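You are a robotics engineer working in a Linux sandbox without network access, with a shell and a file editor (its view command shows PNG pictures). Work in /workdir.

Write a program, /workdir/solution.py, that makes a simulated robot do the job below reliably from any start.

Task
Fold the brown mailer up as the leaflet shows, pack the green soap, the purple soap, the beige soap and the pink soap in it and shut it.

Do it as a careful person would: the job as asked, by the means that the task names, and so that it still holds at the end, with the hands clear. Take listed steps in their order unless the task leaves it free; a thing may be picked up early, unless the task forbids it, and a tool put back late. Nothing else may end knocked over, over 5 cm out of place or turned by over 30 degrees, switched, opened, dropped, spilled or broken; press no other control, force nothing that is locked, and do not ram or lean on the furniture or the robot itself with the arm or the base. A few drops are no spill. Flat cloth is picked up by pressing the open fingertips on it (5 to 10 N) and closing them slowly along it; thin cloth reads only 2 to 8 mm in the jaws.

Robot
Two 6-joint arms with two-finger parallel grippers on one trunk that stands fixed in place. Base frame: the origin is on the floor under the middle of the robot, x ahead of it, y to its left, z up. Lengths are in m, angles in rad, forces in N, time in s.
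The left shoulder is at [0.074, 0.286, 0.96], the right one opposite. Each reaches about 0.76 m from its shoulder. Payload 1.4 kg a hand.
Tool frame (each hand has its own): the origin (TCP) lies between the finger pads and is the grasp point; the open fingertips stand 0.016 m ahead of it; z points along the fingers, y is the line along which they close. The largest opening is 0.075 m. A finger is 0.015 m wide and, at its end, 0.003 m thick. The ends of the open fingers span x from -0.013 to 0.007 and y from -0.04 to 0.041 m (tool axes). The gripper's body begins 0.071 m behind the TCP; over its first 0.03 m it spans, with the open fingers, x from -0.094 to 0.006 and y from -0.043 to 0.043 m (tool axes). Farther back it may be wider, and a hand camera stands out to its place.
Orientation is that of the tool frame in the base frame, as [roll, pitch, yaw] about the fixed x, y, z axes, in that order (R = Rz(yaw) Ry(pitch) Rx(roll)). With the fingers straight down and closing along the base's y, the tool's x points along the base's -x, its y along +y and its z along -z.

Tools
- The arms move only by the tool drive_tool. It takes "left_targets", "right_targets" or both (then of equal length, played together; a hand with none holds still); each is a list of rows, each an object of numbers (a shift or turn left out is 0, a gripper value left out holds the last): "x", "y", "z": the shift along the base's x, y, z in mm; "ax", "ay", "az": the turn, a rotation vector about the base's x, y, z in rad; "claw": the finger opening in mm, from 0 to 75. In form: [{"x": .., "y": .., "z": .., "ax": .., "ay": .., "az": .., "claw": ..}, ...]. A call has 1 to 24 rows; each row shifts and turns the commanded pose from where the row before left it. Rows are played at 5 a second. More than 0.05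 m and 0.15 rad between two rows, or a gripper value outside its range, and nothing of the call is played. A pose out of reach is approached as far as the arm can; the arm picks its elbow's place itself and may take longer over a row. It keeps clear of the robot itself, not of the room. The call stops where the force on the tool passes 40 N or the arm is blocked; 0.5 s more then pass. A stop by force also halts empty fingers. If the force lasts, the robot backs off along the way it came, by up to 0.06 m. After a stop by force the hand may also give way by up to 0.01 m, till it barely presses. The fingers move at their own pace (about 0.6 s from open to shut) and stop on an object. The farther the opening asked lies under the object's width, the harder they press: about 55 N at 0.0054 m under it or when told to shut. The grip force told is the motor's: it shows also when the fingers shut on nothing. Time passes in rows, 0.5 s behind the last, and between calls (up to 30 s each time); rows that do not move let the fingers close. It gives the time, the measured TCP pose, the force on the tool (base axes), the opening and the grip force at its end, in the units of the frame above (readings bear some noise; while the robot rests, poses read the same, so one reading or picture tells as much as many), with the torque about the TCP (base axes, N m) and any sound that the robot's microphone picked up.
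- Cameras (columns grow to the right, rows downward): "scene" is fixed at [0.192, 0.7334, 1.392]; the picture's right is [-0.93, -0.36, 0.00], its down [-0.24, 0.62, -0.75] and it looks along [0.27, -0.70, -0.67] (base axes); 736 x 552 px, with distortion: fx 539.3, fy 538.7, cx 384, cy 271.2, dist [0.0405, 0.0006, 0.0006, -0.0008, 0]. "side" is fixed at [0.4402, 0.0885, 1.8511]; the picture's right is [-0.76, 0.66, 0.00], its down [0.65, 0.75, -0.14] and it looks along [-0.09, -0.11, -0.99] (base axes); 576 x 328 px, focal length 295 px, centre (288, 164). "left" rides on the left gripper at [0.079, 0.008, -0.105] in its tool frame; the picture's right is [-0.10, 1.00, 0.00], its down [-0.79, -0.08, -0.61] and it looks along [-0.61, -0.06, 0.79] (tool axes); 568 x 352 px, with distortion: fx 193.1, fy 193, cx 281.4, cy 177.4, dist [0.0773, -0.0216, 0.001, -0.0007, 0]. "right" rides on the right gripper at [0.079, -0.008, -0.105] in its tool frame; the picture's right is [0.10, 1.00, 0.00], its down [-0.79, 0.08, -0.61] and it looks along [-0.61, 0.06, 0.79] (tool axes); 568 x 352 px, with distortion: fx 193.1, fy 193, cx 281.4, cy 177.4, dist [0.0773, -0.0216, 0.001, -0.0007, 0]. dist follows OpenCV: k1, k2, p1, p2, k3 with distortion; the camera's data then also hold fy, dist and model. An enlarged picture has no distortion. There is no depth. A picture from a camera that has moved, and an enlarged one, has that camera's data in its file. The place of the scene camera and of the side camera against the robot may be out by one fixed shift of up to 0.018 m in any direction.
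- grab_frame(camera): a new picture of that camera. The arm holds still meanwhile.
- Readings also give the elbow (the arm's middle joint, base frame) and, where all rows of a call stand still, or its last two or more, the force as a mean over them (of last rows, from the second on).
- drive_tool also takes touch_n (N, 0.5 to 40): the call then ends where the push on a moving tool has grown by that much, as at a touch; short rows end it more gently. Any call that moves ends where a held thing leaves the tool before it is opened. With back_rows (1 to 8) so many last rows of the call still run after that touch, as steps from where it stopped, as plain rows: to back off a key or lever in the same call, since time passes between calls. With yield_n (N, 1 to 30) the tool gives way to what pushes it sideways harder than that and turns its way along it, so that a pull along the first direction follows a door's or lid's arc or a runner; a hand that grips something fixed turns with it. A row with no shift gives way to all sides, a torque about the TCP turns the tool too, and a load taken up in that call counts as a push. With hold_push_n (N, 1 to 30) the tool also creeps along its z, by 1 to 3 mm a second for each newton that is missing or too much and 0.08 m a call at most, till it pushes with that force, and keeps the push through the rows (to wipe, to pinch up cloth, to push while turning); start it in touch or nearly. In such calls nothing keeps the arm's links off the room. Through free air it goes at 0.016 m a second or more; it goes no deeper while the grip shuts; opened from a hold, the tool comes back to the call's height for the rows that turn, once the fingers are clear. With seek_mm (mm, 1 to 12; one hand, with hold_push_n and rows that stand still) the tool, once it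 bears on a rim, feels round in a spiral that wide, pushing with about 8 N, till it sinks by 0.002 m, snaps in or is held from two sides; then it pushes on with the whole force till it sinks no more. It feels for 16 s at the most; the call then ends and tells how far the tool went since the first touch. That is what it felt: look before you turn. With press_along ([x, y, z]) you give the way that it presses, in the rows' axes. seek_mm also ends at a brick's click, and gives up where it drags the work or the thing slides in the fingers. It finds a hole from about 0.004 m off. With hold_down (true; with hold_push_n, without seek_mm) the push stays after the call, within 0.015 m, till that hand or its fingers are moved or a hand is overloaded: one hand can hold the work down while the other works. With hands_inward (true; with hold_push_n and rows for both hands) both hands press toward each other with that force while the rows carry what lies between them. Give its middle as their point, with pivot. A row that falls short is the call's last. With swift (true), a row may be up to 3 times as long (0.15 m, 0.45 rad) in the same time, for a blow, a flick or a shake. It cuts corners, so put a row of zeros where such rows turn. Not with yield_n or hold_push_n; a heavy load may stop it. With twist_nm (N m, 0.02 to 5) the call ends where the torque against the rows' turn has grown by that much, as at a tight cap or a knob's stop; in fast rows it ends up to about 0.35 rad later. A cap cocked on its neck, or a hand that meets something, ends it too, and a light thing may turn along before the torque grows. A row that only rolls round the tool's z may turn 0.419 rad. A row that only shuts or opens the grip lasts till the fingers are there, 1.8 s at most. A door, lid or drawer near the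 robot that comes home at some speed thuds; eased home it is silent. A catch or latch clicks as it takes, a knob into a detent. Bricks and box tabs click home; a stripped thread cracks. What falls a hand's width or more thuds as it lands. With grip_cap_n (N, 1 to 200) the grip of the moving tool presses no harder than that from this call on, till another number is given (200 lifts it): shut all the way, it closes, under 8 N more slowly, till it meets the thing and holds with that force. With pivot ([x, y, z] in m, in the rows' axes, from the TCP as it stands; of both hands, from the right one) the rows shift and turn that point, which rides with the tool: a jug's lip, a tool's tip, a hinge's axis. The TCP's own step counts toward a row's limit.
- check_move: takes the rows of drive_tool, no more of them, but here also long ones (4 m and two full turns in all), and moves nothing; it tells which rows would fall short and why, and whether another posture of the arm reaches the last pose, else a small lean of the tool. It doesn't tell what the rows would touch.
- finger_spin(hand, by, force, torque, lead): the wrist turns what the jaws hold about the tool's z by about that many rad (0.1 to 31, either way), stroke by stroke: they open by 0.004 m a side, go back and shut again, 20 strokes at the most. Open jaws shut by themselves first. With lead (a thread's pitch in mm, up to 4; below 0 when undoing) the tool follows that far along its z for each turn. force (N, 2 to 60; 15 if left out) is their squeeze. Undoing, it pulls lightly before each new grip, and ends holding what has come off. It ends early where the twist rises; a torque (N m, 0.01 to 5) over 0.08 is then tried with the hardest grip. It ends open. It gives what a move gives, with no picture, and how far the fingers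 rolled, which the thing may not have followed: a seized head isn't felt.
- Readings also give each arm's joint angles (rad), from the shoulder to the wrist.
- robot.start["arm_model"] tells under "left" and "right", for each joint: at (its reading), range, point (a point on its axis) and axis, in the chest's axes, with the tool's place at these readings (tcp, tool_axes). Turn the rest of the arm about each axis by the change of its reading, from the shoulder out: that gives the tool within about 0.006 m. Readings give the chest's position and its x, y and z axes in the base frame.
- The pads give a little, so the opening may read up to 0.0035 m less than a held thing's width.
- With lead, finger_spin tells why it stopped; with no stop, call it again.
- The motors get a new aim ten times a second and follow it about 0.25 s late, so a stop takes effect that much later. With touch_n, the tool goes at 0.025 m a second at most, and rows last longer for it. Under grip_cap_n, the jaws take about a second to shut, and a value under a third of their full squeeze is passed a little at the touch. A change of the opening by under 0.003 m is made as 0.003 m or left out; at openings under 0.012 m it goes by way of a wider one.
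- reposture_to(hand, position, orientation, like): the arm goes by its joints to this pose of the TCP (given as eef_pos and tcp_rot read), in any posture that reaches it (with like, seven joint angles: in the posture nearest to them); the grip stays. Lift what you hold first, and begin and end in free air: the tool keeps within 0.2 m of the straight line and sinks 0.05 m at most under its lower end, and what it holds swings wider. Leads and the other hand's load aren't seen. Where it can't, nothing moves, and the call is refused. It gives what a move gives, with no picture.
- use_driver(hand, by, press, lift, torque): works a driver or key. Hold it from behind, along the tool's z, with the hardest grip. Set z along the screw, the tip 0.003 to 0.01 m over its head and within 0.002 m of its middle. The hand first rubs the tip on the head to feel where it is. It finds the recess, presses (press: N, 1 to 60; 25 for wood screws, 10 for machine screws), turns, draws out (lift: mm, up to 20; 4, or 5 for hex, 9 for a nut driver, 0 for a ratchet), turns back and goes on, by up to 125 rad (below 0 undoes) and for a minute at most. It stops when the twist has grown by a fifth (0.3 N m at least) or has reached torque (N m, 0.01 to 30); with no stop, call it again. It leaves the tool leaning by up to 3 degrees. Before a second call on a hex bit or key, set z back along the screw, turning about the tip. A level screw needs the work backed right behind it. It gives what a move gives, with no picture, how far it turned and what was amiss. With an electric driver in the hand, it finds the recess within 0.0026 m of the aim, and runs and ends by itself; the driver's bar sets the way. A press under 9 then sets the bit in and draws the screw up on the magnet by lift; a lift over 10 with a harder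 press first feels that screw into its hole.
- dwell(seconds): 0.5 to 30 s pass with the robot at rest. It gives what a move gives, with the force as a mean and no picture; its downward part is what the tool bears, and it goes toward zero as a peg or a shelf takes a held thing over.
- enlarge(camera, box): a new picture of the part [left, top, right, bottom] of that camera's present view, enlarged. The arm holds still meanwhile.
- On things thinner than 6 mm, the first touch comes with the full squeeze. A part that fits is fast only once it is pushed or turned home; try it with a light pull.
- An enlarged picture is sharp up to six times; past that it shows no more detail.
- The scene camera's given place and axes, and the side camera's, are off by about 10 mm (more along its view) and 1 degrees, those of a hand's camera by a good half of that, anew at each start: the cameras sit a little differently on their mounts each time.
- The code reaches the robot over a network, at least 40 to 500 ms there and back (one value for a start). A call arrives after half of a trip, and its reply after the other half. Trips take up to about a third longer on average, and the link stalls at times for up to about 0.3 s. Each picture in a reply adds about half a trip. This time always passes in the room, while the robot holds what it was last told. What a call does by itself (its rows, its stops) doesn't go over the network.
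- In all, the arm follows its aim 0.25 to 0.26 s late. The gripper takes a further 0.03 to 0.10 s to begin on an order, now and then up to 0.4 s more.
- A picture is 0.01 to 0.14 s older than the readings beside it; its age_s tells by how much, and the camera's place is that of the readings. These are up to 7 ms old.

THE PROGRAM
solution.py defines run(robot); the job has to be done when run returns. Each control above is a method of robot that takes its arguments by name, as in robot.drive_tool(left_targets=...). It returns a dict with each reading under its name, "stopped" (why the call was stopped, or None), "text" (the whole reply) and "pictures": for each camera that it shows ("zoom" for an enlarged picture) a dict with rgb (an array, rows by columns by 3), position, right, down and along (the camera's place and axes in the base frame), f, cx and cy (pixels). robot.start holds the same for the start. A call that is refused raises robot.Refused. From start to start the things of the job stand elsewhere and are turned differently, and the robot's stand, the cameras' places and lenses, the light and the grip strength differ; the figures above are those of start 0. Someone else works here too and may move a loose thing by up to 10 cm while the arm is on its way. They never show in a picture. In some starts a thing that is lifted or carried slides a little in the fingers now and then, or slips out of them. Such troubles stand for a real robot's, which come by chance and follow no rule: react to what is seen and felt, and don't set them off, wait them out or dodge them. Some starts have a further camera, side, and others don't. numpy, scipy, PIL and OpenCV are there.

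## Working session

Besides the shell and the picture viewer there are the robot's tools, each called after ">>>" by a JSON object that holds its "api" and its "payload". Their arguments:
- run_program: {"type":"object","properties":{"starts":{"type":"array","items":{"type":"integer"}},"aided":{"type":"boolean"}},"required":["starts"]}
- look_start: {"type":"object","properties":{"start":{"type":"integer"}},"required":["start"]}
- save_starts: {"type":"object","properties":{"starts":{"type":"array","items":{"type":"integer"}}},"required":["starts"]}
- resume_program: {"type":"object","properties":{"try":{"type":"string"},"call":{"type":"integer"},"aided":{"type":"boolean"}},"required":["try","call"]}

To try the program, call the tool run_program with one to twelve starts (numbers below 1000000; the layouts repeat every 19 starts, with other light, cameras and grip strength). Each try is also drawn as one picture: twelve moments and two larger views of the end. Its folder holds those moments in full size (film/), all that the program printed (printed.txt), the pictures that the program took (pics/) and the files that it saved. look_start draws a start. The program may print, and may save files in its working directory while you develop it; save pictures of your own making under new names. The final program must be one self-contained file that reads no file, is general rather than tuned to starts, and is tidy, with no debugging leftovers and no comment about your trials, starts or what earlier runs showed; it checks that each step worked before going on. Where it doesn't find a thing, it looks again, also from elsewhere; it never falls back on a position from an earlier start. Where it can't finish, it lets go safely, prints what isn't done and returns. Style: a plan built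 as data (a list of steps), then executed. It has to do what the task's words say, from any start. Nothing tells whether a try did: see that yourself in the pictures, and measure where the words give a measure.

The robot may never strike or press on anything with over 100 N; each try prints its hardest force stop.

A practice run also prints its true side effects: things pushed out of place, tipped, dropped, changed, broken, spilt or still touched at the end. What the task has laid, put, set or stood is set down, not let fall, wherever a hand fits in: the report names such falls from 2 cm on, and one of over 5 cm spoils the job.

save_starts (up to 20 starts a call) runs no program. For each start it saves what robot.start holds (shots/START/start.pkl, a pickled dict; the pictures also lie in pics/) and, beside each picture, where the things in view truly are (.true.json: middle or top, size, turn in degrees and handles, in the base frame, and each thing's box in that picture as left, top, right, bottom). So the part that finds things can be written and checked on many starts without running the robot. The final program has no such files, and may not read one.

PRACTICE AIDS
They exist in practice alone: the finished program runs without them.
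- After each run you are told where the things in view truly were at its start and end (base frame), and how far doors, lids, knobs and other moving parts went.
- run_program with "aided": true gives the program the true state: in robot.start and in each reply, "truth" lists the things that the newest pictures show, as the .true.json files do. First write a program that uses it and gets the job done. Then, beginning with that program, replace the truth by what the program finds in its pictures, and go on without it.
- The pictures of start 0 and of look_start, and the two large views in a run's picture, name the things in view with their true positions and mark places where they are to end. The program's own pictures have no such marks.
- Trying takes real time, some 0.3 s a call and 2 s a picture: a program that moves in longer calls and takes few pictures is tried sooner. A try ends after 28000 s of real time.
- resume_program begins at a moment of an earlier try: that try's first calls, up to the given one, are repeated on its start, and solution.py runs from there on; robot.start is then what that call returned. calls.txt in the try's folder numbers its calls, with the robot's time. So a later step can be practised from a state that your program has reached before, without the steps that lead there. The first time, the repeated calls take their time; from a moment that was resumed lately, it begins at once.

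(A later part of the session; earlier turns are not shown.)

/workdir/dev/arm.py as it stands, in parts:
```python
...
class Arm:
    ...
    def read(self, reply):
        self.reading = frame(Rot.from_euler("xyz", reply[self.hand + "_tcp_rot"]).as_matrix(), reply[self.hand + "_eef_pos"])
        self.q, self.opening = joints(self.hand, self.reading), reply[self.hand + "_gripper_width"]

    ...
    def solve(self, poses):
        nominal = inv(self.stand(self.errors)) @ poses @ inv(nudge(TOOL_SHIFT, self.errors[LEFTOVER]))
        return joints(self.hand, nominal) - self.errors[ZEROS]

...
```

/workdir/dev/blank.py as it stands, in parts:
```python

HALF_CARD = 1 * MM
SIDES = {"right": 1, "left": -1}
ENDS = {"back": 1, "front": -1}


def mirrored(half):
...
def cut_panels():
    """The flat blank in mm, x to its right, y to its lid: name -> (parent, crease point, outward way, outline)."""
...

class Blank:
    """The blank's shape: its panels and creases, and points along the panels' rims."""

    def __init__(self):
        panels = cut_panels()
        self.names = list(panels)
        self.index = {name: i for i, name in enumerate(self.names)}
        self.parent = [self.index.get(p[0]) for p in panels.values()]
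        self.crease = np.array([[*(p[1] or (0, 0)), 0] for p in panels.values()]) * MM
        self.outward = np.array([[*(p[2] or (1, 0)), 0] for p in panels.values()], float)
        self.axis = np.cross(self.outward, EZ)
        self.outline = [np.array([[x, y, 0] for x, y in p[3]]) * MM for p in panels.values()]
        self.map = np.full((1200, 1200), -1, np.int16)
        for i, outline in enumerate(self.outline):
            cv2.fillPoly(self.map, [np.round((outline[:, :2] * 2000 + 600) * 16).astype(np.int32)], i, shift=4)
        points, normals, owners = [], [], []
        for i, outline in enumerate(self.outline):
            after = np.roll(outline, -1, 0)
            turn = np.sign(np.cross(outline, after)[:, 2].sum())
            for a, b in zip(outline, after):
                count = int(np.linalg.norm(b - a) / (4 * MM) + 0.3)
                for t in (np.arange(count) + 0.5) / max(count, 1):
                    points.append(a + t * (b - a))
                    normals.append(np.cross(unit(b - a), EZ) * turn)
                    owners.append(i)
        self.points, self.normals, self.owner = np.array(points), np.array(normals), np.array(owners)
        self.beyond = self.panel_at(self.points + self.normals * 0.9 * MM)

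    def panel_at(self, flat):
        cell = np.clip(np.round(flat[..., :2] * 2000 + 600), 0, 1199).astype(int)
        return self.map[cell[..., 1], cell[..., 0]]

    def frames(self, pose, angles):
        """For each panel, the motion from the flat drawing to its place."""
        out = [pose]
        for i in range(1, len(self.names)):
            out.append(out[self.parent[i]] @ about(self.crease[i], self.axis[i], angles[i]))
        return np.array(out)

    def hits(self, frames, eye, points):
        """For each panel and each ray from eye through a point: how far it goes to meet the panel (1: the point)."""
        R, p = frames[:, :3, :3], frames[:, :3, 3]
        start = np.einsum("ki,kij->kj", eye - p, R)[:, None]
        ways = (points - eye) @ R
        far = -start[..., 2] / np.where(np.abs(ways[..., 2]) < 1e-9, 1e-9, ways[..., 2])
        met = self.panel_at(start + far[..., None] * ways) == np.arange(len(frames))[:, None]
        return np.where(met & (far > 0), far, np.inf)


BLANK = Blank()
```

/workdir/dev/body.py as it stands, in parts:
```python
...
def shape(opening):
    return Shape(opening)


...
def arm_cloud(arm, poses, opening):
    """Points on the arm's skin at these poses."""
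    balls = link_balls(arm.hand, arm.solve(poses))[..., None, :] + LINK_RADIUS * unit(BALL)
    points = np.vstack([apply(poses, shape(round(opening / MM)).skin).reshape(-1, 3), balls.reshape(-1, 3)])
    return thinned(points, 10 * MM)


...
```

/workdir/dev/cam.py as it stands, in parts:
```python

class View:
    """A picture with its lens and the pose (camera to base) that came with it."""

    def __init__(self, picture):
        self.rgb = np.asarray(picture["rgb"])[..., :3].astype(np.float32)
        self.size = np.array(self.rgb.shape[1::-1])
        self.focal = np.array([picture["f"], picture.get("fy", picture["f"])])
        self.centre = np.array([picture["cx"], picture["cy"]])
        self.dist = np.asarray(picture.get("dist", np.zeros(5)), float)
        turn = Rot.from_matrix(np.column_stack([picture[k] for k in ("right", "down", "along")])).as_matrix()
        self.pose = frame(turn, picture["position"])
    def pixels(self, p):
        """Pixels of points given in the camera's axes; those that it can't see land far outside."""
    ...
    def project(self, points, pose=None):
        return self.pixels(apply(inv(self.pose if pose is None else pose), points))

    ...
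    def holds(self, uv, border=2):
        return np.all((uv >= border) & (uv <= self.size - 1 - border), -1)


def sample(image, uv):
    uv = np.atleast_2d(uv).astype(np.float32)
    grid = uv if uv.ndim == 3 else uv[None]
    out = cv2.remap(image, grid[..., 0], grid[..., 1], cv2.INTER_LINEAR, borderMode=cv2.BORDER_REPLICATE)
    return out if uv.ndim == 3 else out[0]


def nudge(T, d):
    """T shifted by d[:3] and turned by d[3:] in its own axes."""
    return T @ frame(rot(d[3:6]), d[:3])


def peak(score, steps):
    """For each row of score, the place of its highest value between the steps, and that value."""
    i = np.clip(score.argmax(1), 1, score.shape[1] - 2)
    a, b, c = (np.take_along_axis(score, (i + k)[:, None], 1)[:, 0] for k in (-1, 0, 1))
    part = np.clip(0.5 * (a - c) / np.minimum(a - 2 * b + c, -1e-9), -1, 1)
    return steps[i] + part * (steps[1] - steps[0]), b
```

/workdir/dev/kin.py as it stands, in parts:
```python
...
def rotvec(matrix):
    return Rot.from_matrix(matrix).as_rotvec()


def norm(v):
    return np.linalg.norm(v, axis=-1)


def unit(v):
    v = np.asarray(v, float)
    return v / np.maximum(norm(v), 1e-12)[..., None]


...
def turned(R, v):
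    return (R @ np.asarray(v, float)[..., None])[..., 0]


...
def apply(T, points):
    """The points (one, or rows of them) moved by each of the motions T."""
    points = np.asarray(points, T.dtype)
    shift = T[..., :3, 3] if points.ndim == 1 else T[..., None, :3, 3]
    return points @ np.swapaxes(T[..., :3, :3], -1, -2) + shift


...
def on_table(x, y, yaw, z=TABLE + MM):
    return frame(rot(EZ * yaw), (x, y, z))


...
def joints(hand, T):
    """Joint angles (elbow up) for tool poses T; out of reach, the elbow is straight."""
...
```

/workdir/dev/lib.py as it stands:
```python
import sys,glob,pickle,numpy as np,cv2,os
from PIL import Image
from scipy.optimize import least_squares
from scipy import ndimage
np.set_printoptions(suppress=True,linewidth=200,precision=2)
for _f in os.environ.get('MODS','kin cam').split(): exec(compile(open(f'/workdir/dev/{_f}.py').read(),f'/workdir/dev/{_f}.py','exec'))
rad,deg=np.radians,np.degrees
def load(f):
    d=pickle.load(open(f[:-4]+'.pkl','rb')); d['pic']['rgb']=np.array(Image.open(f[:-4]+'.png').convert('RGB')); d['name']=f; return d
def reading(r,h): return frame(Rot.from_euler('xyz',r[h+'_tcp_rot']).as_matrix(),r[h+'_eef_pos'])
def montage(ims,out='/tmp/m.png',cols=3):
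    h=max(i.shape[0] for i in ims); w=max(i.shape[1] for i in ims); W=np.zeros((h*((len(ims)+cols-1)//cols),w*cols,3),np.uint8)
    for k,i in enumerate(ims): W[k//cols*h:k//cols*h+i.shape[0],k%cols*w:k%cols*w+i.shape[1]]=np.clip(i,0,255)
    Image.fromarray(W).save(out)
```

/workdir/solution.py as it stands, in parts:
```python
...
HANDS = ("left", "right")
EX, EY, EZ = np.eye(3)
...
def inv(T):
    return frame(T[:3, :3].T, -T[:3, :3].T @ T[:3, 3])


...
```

View /tmp/m.png

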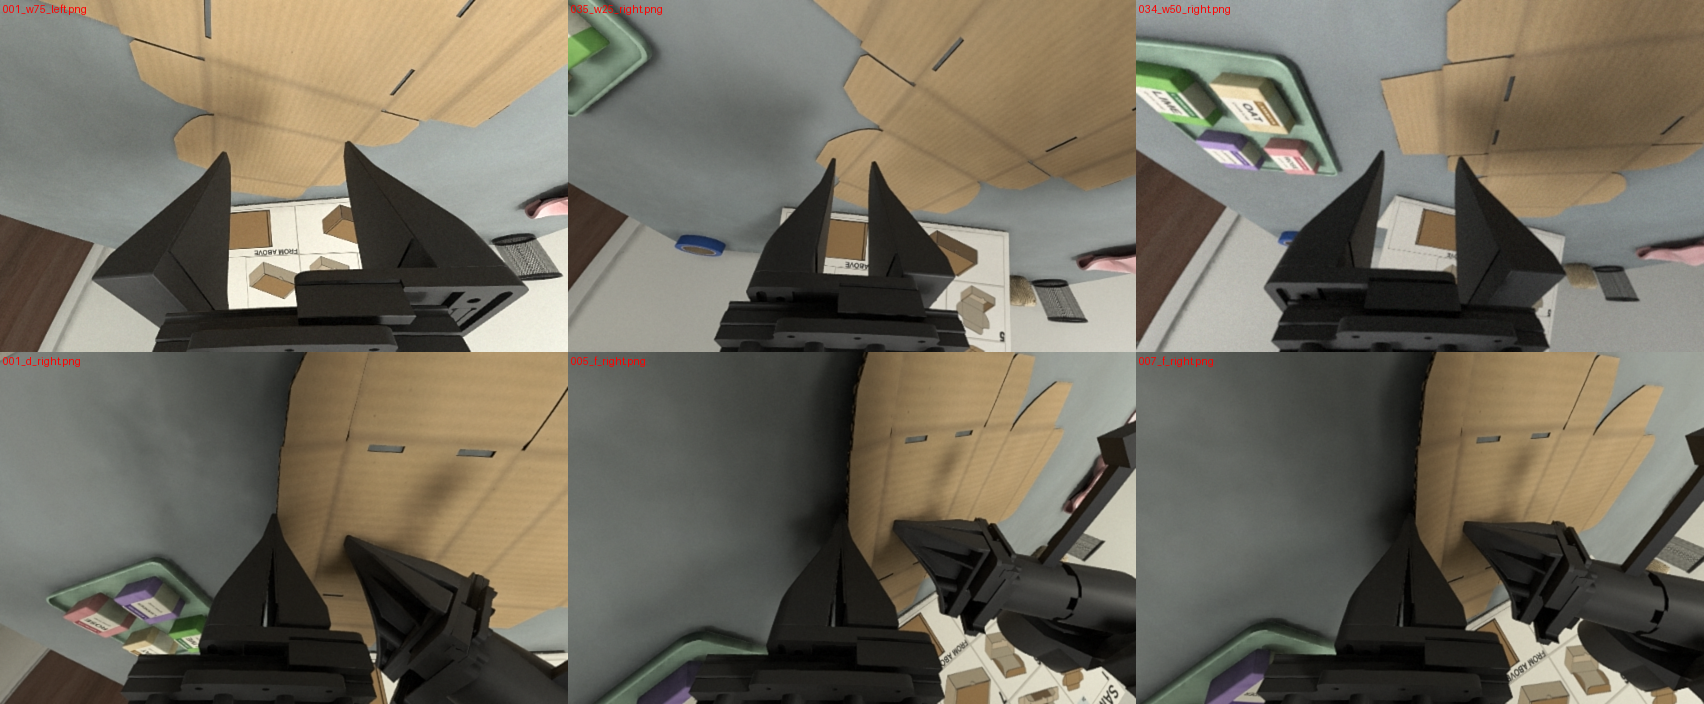

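```bash
cd /workdir; python3 - <<'EOF'
s=open('dev/blank.py').read()
a=s.index('class Blank:'); b=s.index('    def panel_at')
s=s[:a]+'''class Blank:
    """The blank's shape: its panels and creases, with points on the panels' rims and faces."""

    def __init__(self):
        panels = cut_panels()
        self.names = list(panels)
        self.index = {name: i for i, name in enumerate(self.names)}
        self.parent = [self.index.get(p[0]) for p in panels.values()]
        self.crease = np.array([[*(p[1] or (0, 0)), 0] for p in panels.values()]) * MM
        self.outward = np.array([[*(p[2] or (1, 0)), 0] for p in panels.values()], float)
        self.axis = np.cross(self.outward, EZ)
        self.carries = np.eye(len(panels), dtype=bool)
        for i, parent in list(enumerate(self.parent))[1:]:
            self.carries[:, i] |= self.carries[:, parent]
        self.outline = [np.array([[x, y, 0] for x, y in p[3]]) * MM for p in panels.values()]
        slots = [np.array([[s * x, e * y, 0] for x, y in SLOT]) * MM for s in (1, -1) for e in (1, -1)]
        self.map = np.full((1200, 1200), -1, np.int16)
        rim = []
        for i, outline in list(enumerate(self.outline)) + [(-1, slot) for slot in slots]:
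            cv2.fillPoly(self.map, [np.round((outline[:, :2] * 2000 + 600) * 16).astype(np.int32)], i, shift=4)
            after = np.roll(outline, -1, 0)
            turn = np.sign(np.cross(outline, after)[:, 2].sum() * (i + 0.5))
            for a, b in zip(outline, after):
                count = int(norm(b - a) / (4 * MM) + 0.3)
                rim += [(a + (k + 0.5) / count * (b - a), np.cross(unit(b - a), EZ) * turn, max(i, 0)) for k in range(count)]
        self.points, self.normals, self.owner = map(np.array, zip(*rim))
        self.beyond = self.panel_at(self.points + self.normals * 0.9 * MM)
        grid = np.stack(np.meshgrid(np.arange(-200, 201, 8), np.arange(-108, 270, 8), [0]), -1).reshape(-1, 3) * MM
        self.face = grid[self.panel_at(grid) >= 0]
        self.skin = np.vstack([self.points, self.face])
        self.skin_owner = np.r_[self.owner, self.panel_at(self.face)]

'''+s[b:]
s=s.replace('''ENDS = {"back": 1, "front": -1}
''','''ENDS = {"back": 1, "front": -1}
SLOT = [(79.1, 17.8), (83.3, 17.8), (83.3, 41.5), (79.1, 41.5)]
''').replace('''

HALF_CARD = 1 * MM''','''

# ---------------------------------------------------------------- the mailer

HALF_CARD = 1 * MM''',1)
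s=s.replace('''    def hits(self''','''    def cloud(self, frames):
        T = frames[self.skin_owner]
        return turned(T[:, :3, :3], self.skin) + T[:, :3, 3]

    def hits(self''')
open('dev/blank.py','w').write(s)
s=open('dev/cam.py').read().replace('\n\nclass View','\n\n# ---------------------------------------------------------------- pictures\n\nclass View',1)
open('dev/cam.py','w').write(s)
EOF
cat > dev/track.py <<'EOF'


# ---------------------------------------------------------------- finding the cameras, the hands and the mailer

def edge_search(image, uv, normals, reach, blur, hidden=None, signed=True):
    """Along each normal, within reach pixels: where the image falls most steeply, and by how much."""
    most = np.ceil(np.max(reach)) + 1
    steps = np.arange(-most, most + 0.1, 0.5 if most < 10 else 1)
    grid = uv[:, None] + steps[:, None] * normals[:, None]
    fall = -np.gradient(sample(cv2.GaussianBlur(image, (0, 0), blur), grid), steps, axis=1) * (blur + 0.6)
    fall = np.where(np.reshape(signed, (-1, 1)), fall, np.abs(fall))
    away = steps / np.reshape(reach, (-1, 1))
    fall *= np.where(np.abs(away) <= 1, 1 - 0.4 * away ** 2, 0)
    if hidden is not None:
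        fall *= sample(hidden, grid) < 0.1
    return peak(fall, steps)


def picture_normals(view, camera, points, tangents, outward):
    """The points' pixels, and there the unit normals of their edges, on the outward side."""
    uv = view.project(points, camera)
    along = view.project(points + tangents * MM, camera) - uv
    normals = unit(along[:, ::-1] * [1, -1])
    return uv, normals * np.sign((normals * (view.project(points + outward * MM, camera) - uv)).sum(1))[:, None]


def find_mount(nominal, shots):
    """The hand camera's pose in its tool frame, from the fingers' outlines in pictures at several openings."""
    z = np.r_[np.linspace(-36, 10, 24), 15.4]
    is_tip = np.tile(z > 15, 2)
    side, z = np.repeat([1, -1], len(z)), np.tile(z, 2)
    thickness = np.interp(z, PAD_Z, PAD_THICKNESS) * np.where(is_tip, 0.5, 1)
    mount, spread = nominal, np.array([0.005, 0.005, 0.01, 0.008, 0.008, 0.008])
    for reach in (22, 14, 8, 5, 4, 3, 3):
        seen = []
        for view, opening in shots:
            points = np.column_stack([6 + 0 * z, side * (opening / MM / 2 + thickness), z]) * MM
            slope = (np.interp(z + 1, PAD_Z, PAD_THICKNESS) - thickness) * side
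            uv, normals = picture_normals(view, mount, points, np.column_stack([0 * z, slope, 1 + 0 * z]), side[:, None] * EY)
            normals[is_tip] = unit(uv[is_tip] - view.project(points[is_tip] - [0, 0, 2 * MM], mount))
            darkness = -np.minimum(view.rgb.max(2), 2 * np.median(view.rgb[-25:, 200:360].max(2)) + 60)
            offset, strength = edge_search(darkness, uv, normals, np.where(is_tip, 2 * reach, reach), 0.7)
            good = (strength > 6) & (~is_tip | (reach < 10))
            seen.append((view, points[good], (uv + offset[:, None] * normals)[good], normals[good] * (1 + is_tip[good, None])))

        def misfit(d):
            off = [((view.project(p, nudge(nominal, d)) - uv) * n).sum(1) / (0.12 * reach) for view, p, uv, n in seen]
            return np.concatenate(off + [d / spread])
        begin = np.r_[(inv(nominal) @ mount)[:3, 3], rotvec((inv(nominal) @ mount)[:3, :3])]
        fit = least_squares(misfit, begin, loss="soft_l1" if reach > 6 else "cauchy", x_scale=0.003)
        mount = nudge(nominal, fit.x)
    return mount, np.sum(np.abs(fit.fun[:-6]) < 2.5) / len(z) / len(shots)


class Tracker:
    """A Kalman filter over the errors of both arms, the mailer's place and its folds, fed with the card's edges."""

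    PLACE, FOLDS = slice(2 * ERRORS, 2 * ERRORS + 3), slice(2 * ERRORS + 3, None)

    def __init__(self, arms):
        self.arms = arms
        self.state = np.r_[ERROR_MEAN, ERROR_MEAN, np.zeros(3 + len(BLANK.names))]
        self.cov = np.diag(np.r_[ERROR_SPREAD, ERROR_SPREAD, 0.02, 0.02, 0.06, np.zeros(len(BLANK.names))] ** 2)
        self.slots = {hand: np.arange(ERRORS) + i * ERRORS for i, hand in enumerate(HANDS)}
        self.last = {hand: arm.q for hand, arm in arms.items()}
        self.adopt(self.state)

    def adopt(self, state):
        self.state, self.place, self.folds = state, state[self.PLACE], state[self.FOLDS]
        for hand, arm in self.arms.items():
            arm.errors = state[self.slots[hand][0]:self.slots[hand][-1] + 1]

    def box(self):
        return on_table(*self.place)

    def frames(self, folds=None):
        return BLANK.frames(self.box(), self.folds if folds is None else folds)

    def doubt(self, shift=0, turn=0, folds=()):
        """Allow for the mailer having slid and turned, and for folds (name -> spread) having changed."""
        spread = np.zeros(len(self.state))
        spread[self.PLACE] = shift, shift, turn
        for name in folds:
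            spread[self.FOLDS][BLANK.index[name]] = folds[name]
        self.cov += np.diag(spread ** 2)

    def spread(self, name):
        return np.sqrt(np.diag(self.cov)[self.FOLDS][BLANK.index[name]])

    def age(self, arm):
        """What was left over of an arm's error fades as its posture changes."""
        kept = np.exp(-0.05 - norm(arm.q - self.last[arm.hand]) / 0.6)
        slots, self.last[arm.hand] = self.slots[arm.hand][LEFTOVER], arm.q
        self.state[slots] *= kept
        self.cov[slots] *= kept
        self.cov[:, slots] *= kept
        self.cov[slots, slots] += (1 - kept ** 2) * ERROR_SPREAD[LEFTOVER] ** 2

    def hidden(self, arm, view):
        """A mask of where the robot's hands, or the picture's border, may hide things."""
        mask, pose = np.zeros(view.rgb.shape[:2], np.float32), arm.pose()
        own, other = shape(round(arm.opening / MM)).skin, self.arms[OTHER[arm.hand]]
        points = np.vstack([apply(pose, own[own[:, 2] > -0.095]), arm_cloud(other, other.pose()[None], other.opening)])
        local = apply(inv(pose @ arm.mount), points)
        for uv, depth in zip(view.pixels(local), local[:, 2]):
            if depth > 0.02:
                cv2.circle(mask, (round(uv[0]), round(uv[1])), round(2 + 0.008 * view.focal[0] / depth), 1, -1)
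        mask[:3], mask[-3:], mask[:, :3], mask[:, -3:] = 1, 1, 1, 1
        return mask

    def edges(self, arm, view, hidden):
        """The card's edges that the camera should see: their pixels and normals, whether the room lies behind
        them, their panels, and how each moves along its normal with the state."""
        camera, frames = arm.pose() @ arm.mount, self.frames()
        eye, R, owner = camera[:3, 3], frames[BLANK.owner, :3, :3], BLANK.owner
        points, outward = turned(R, BLANK.points) + frames[owner, :3, 3], turned(R, BLANK.normals)
        facing = (unit(eye - points) * R[:, :, 2]).sum(1)
        cut = BLANK.beyond < 0
        sideways = unit(np.cross(np.cross(outward, R[:, :, 2]), eye - points))
        sideways *= np.sign((sideways * outward).sum(1))[:, None]
        pixel = (norm(points - eye) / view.focal[0])[:, None]
        inside = points - sideways * pixel * 1.5
        points = points + HALF_CARD * np.where(cut[:, None], R[:, :, 2] * np.sign(facing)[:, None], sideways)
        uv, normals = picture_normals(view, camera, points, np.cross(outward, R[:, :, 2]), sideways)
        keep = view.holds(uv) & (sample(hidden, uv) < 0.1) & (np.abs(facing) > 0.08)
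        near, beside = BLANK.hits(frames, eye, inside), BLANK.hits(frames, eye, points + sideways * (MM + 2.5 * pixel))
        keep &= (near.argmin(0) == owner) & np.isfinite(near.min(0))
        free, behind = np.isinf(beside.min(0)), beside.argmin(0)
        apart = (beside.min(0) - 1) * norm(points - eye)
        level = np.abs((frames[behind, :3, 2] * R[:, :, 2]).sum(1)) > 0.9
        keep &= free | (cut & (apart > np.where(level, 0.02, 0.006)))
        points, uv, normals, owner = points[keep], uv[keep], normals[keep], owner[keep]
        slope = np.column_stack([((view.project(points + 1e-5 * e, camera) - uv) * normals).sum(1) / 1e-5 for e in np.eye(3)])
        lines = np.hstack([slope, np.cross(points, slope)])
        H = np.zeros((len(points), len(self.state)))
        for slot, change in zip(self.slots[arm.hand], np.eye(ERRORS) * 1e-5):
            motion = arm.pose(arm.errors + change) @ arm.mount @ inv(camera)
            H[:, slot] = -lines @ np.r_[motion[:3, 3], rotvec(motion[:3, :3])] / 1e-5
        H[:, self.PLACE] = np.column_stack([slope[:, :2], lines @ np.r_[np.cross(frames[0, :3, 3], EZ), EZ]])
        hinges, ways = turned(frames[:, :3, :3], BLANK.crease) + frames[:, :3, 3], turned(frames[:, :3, :3], BLANK.axis)
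        H[:, self.FOLDS] = lines @ np.hstack([np.cross(hinges, ways), ways]).T * BLANK.carries.T[owner]
        return uv, normals, free[keep], owner, H

    def update(self, arm, view):
        """Fit the state to a picture of that arm's camera; gives the share of the edges that fit."""
        self.age(arm)
        prior, hidden, brown = self.state.copy(), self.hidden(arm, view), view.rgb[..., 0] - view.rgb[..., 2]
        for most in (36, 24, 16, 10, 6, 4, 3, 3):
            uv, normals, free, owner, H = self.edges(arm, view, hidden)
            if len(uv) < 12:
                self.adopt(prior)
                return 0
            reach = np.minimum(most, 3 + 3 * np.sqrt(((H @ self.cov) * H).sum(1)))
            offset, strength = edge_search(brown, uv, normals, reach, 0.7 + most / 20, hidden, free)
            found, noise = strength > 3, 0.2 + reach / 8
            wanted, change = offset + H @ (self.state - prior), self.state - prior
            for slack in (3, 2, 1, 1):
                weights = found / (1 + ((wanted - H @ change) / noise / slack) ** 2) ** 2 / (3 * noise) ** 2
                cov = np.linalg.solve(np.eye(len(prior)) + self.cov @ (H.T * weights) @ H, self.cov)
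                change = cov @ (H.T * weights) @ wanted
            self.adopt(prior + change)
        fits = found & (np.abs(wanted - H @ change) < 1.2)
        self.seen, self.fitted = (np.bincount(owner, w, len(BLANK.names)) for w in (None, fits))
        if fits.mean() < 0.5:
            self.adopt(prior)
        else:
            self.cov = (cov + cov.T) / 2
        return fits.mean()
EOF
cat > /tmp/t1.py <<'EOF'
import sys,os; sys.path.insert(0,'/workdir/dev'); os.environ['MODS']='kin cam blank body arm track'
from lib import *
import time
mounts=pickle.load(open('/tmp/mounts.pkl','rb'))
for s in (2,11,16):
  fs=sorted(glob.glob(f'/workdir/runs/012_start{s}/0*.png')); d=load(fs[0])
  arms={h:Arm(h,d['r']) for h in HANDS}; tr=Tracker(arms)
  for h in HANDS:
    sh=[load(glob.glob(f'/workdir/runs/012_start{s}/*_w{w}_{h}.png')[0]) for w in (75,50,25)]
    t=time.time(); m,q=find_mount(MOUNTS[h],[(View(d['pic']),d['r'][h+'_gripper_width']) for d in sh]); e=inv(MOUNTS[h])@m
    D=m@inv(mounts[s,h]); print(s,h,'%.2f'%q,e[:3,3]*1e3,deg(rotvec(e[:3,:3])),'vs old',(apply(D,TIP)-TIP)*1e3,deg(rotvec(D[:3,:3])),'%.1fs'%(time.time()-t)); arms[h].mount=m
  m=[t for t in d['r']['truth'] if t['name']=='brown mailer'][0]; tr.place[:]=m['centre'][0],m['centre'][1],rad(m['yaw']); o=''; t=time.time()
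  for f in fs:
    d=load(f); h=f[:-4].split('_')[-1]
    for a in arms.values(): a.read(d['r']); a.order=joints(a.hand,d['cmd'][a.hand])
    p0=apply(inv(tr.box())@arms[h].pose(),TIP); q=tr.update(arms[h],View(d['pic'])); p1=apply(inv(tr.box())@arms[h].pose(),TIP)
    low=apply(arms[h].pose(),[[.006,0,.016],[-.005,0,.016]])[:,2].min()*1e3-742
    o+=' %.2f/%.1f'%(q,norm(p1-p0)*1e3)+('[z%.1f]'%low if low<4 else '')
  print(o,(time.time()-t)/len(fs)); print(tr.place[:2]-m['centre'][:2],deg(tr.place[2])-m['yaw'])
EOF
python3 /tmp/t1.py
```

```text
2 left 1.00 [-2.19  4.54 17.69] [ 0.17 -0.06 -0.09] vs old [ 0.26  0.06 -0.75] [-0.    0.17  0.01] 0.2s
2 right 1.00 [-1.53 -2.98  5.55] [-0.07 -0.19  0.08] vs old [ 0.02  0.01 -0.47] [-0.    0.07 -0.04] 0.2s
 0.94/4.1 0.94/0.2 0.94/0.2 0.94/0.1 0.94/3.5 0.94/0.9 0.95/0.3 0.94/0.8 0.99/0.9 1.00/1.6 0.95/1.1 0.98/0.6 0.99/1.1 0.89/1.2 0.92/1.0 0.96/0.3 0.93/0.4 0.88/0.2 0.90/0.7[z0.7] 0.89/0.2[z0.6] 0.88/0.2[z0.7] 0.88/0.5[z0.6] 0.92/0.6 0.88/0.3[z0.3] 0.88/0.1[z0.2] 0.89/0.2[z0.1] 0.69/0.7[z0.6] 0.94/4.1 0.92/0.5[z0.6] 0.92/0.2[z0.6] 0.91/0.6[z1.0] 0.92/0.5[z0.3] 0.97/8.4 0.96/0.2 0.96/0.4 0.94/0.3 0.92/0.7 0.92/1.4 0.94/1.7 0.93/0.7 0.97/1.2 0.94/1.2 0.95/0.9 0.96/1.4 0.93/0.3 0.94/1.2 0.99/1.0 0.92/0.8 0.89/0.7 0.91/1.3 0.92/0.3[z0.3] 0.67/0.4[z0.1] 0.05/0.1[z-2.7] 0.91/0.5[z0.4] 0.95/0.9 0.96/0.6[z0.3] 0.55/0.3[z0.3] 0.59/0.7[z0.5] 0.95/0.8[z0.5] 0.89/2.9 0.87/1.0[z0.3] 0.77/0.5[z0.1] 0.61/0.4[z-0.3] 0.88/0.3[z0.4] 0.11061596870422363
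[ 0. -0.] -0.29614237180760483
11 left 1.00 [-5.27 -2.16  8.84] [ 0.65 -0.11  0.17] vs old [ 0.17  0.04 -0.37] [-0.02  0.17 -0.03] 0.2s
11 right 0.99 [ 3.86 -6.25 -5.68] [0.8  0.   0.14] vs old [ 0.48  0.1  -0.59] [0.01 0.22 0.  ] 0.2s
 0.93/3.1 0.94/0.1 0.94/0.1 0.93/0.4 0.95/1.6 0.95/1.6 0.96/1.0 0.95/0.8 0.99/0.4 0.98/1.0 0.95/0.8 0.96/1.0 0.98/0.9 0.90/1.0 0.94/1.0 0.97/0.1 0.92/0.7 0.89/0.6 0.88/0.4[z0.7] 0.86/0.3[z0.5] 0.86/0.3[z0.4] 0.86/0.4[z0.6] 0.91/1.1 0.89/0.3[z0.3] 0.86/0.3[z-0.1] 0.90/0.0[z0.1] 0.89/0.2[z0.2] 0.94/2.1 0.93/0.3[z0.2] 0.93/0.1[z0.3] 0.92/0.8[z0.6] 0.92/0.6[z0.3] 0.95/13.3 0.94/0.3 0.93/0.2 0.93/0.2 0.92/0.8 0.93/0.9 0.94/0.5 0.94/0.9 0.99/1.0 0.94/0.8 0.95/0.5 0.94/0.6 0.95/1.1 0.94/1.4 0.90/1.5 0.92/0.4 0.94/0.6 0.94/1.1 0.94/0.2[z0.2] 0.93/0.4[z0.3] 0.94/0.3[z0.2] 0.93/0.3[z0.1] 0.92/0.8 0.87/0.2[z0.9] 0.84/0.2[z0.8] 0.86/0.5[z0.9] 0.86/0.2[z0.7] 0.85/0.7 0.69/0.6[z1.1] 0.65/0.3[z0.9] 0.72/0.7[z0.1] 0.65/0.2[z1.0] 0.10377942770719528
[0.01 0.  ] 0.290262793666912
16 left 1.00 [1.83 2.6  1.01] [ 0.28 -0.1  -0.26] vs old [ 0.73  0.16 -0.6 ] [-0.03  0.36  0.09] 0.2s
16 right 1.00 [-2.18  1.38  9.94] [0.26 0.09 0.35] vs old [-0.06 -0.   -0.45] [ 0.02 -0.01  0.01] 0.2s
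 0.91/8.1 0.91/0.2 0.88/0.1 0.90/0.1 0.95/6.8 0.92/1.9 0.93/1.6 0.90/0.6 0.93/0.7 0.94/1.9 0.97/1.8 0.93/0.7 0.89/0.7 0.98/0.6 0.96/1.4 0.92/1.2 0.94/1.2 0.99/1.3 1.00/0.4[z0.8] 1.00/0.1[z1.0] 0.98/0.3[z1.6] 1.00/0.3[z0.8] 0.98/1.5 0.96/1.8[z1.0] 0.95/0.3[z0.8] 0.98/0.2[z1.0] 0.72/0.2[z3.1] 0.94/1.7 0.94/1.0[z0.9] 0.89/0.6[z0.4] 0.94/0.6[z0.6] 0.83/0.1[z0.7] 0.92/9.4 0.91/0.2 0.91/0.1 0.93/0.1 0.92/3.8 0.92/1.1 0.92/1.1 0.91/0.6 0.94/1.2 0.92/0.4 0.96/0.8 0.88/1.3 0.94/1.3 0.90/1.8 0.93/0.4 0.94/0.4 0.95/0.5 0.93/0.6 0.92/0.6[z0.5] 0.92/0.2[z0.3] 0.84/1.1[z0.9] 0.91/0.8[z0.5] 0.89/0.7 0.88/0.3[z0.2] 0.85/0.3[z-0.0] 0.49/0.1[z1.8] 0.87/0.4[z0.2] 0.95/0.8 0.95/0.3[z0.3] 0.95/0.5[z0.2] 0.95/0.2[z0.2] 0.95/0.2[z0.3] 0.0935121476650238
[ 0.01 -0.01] 0.4371896164496434
```

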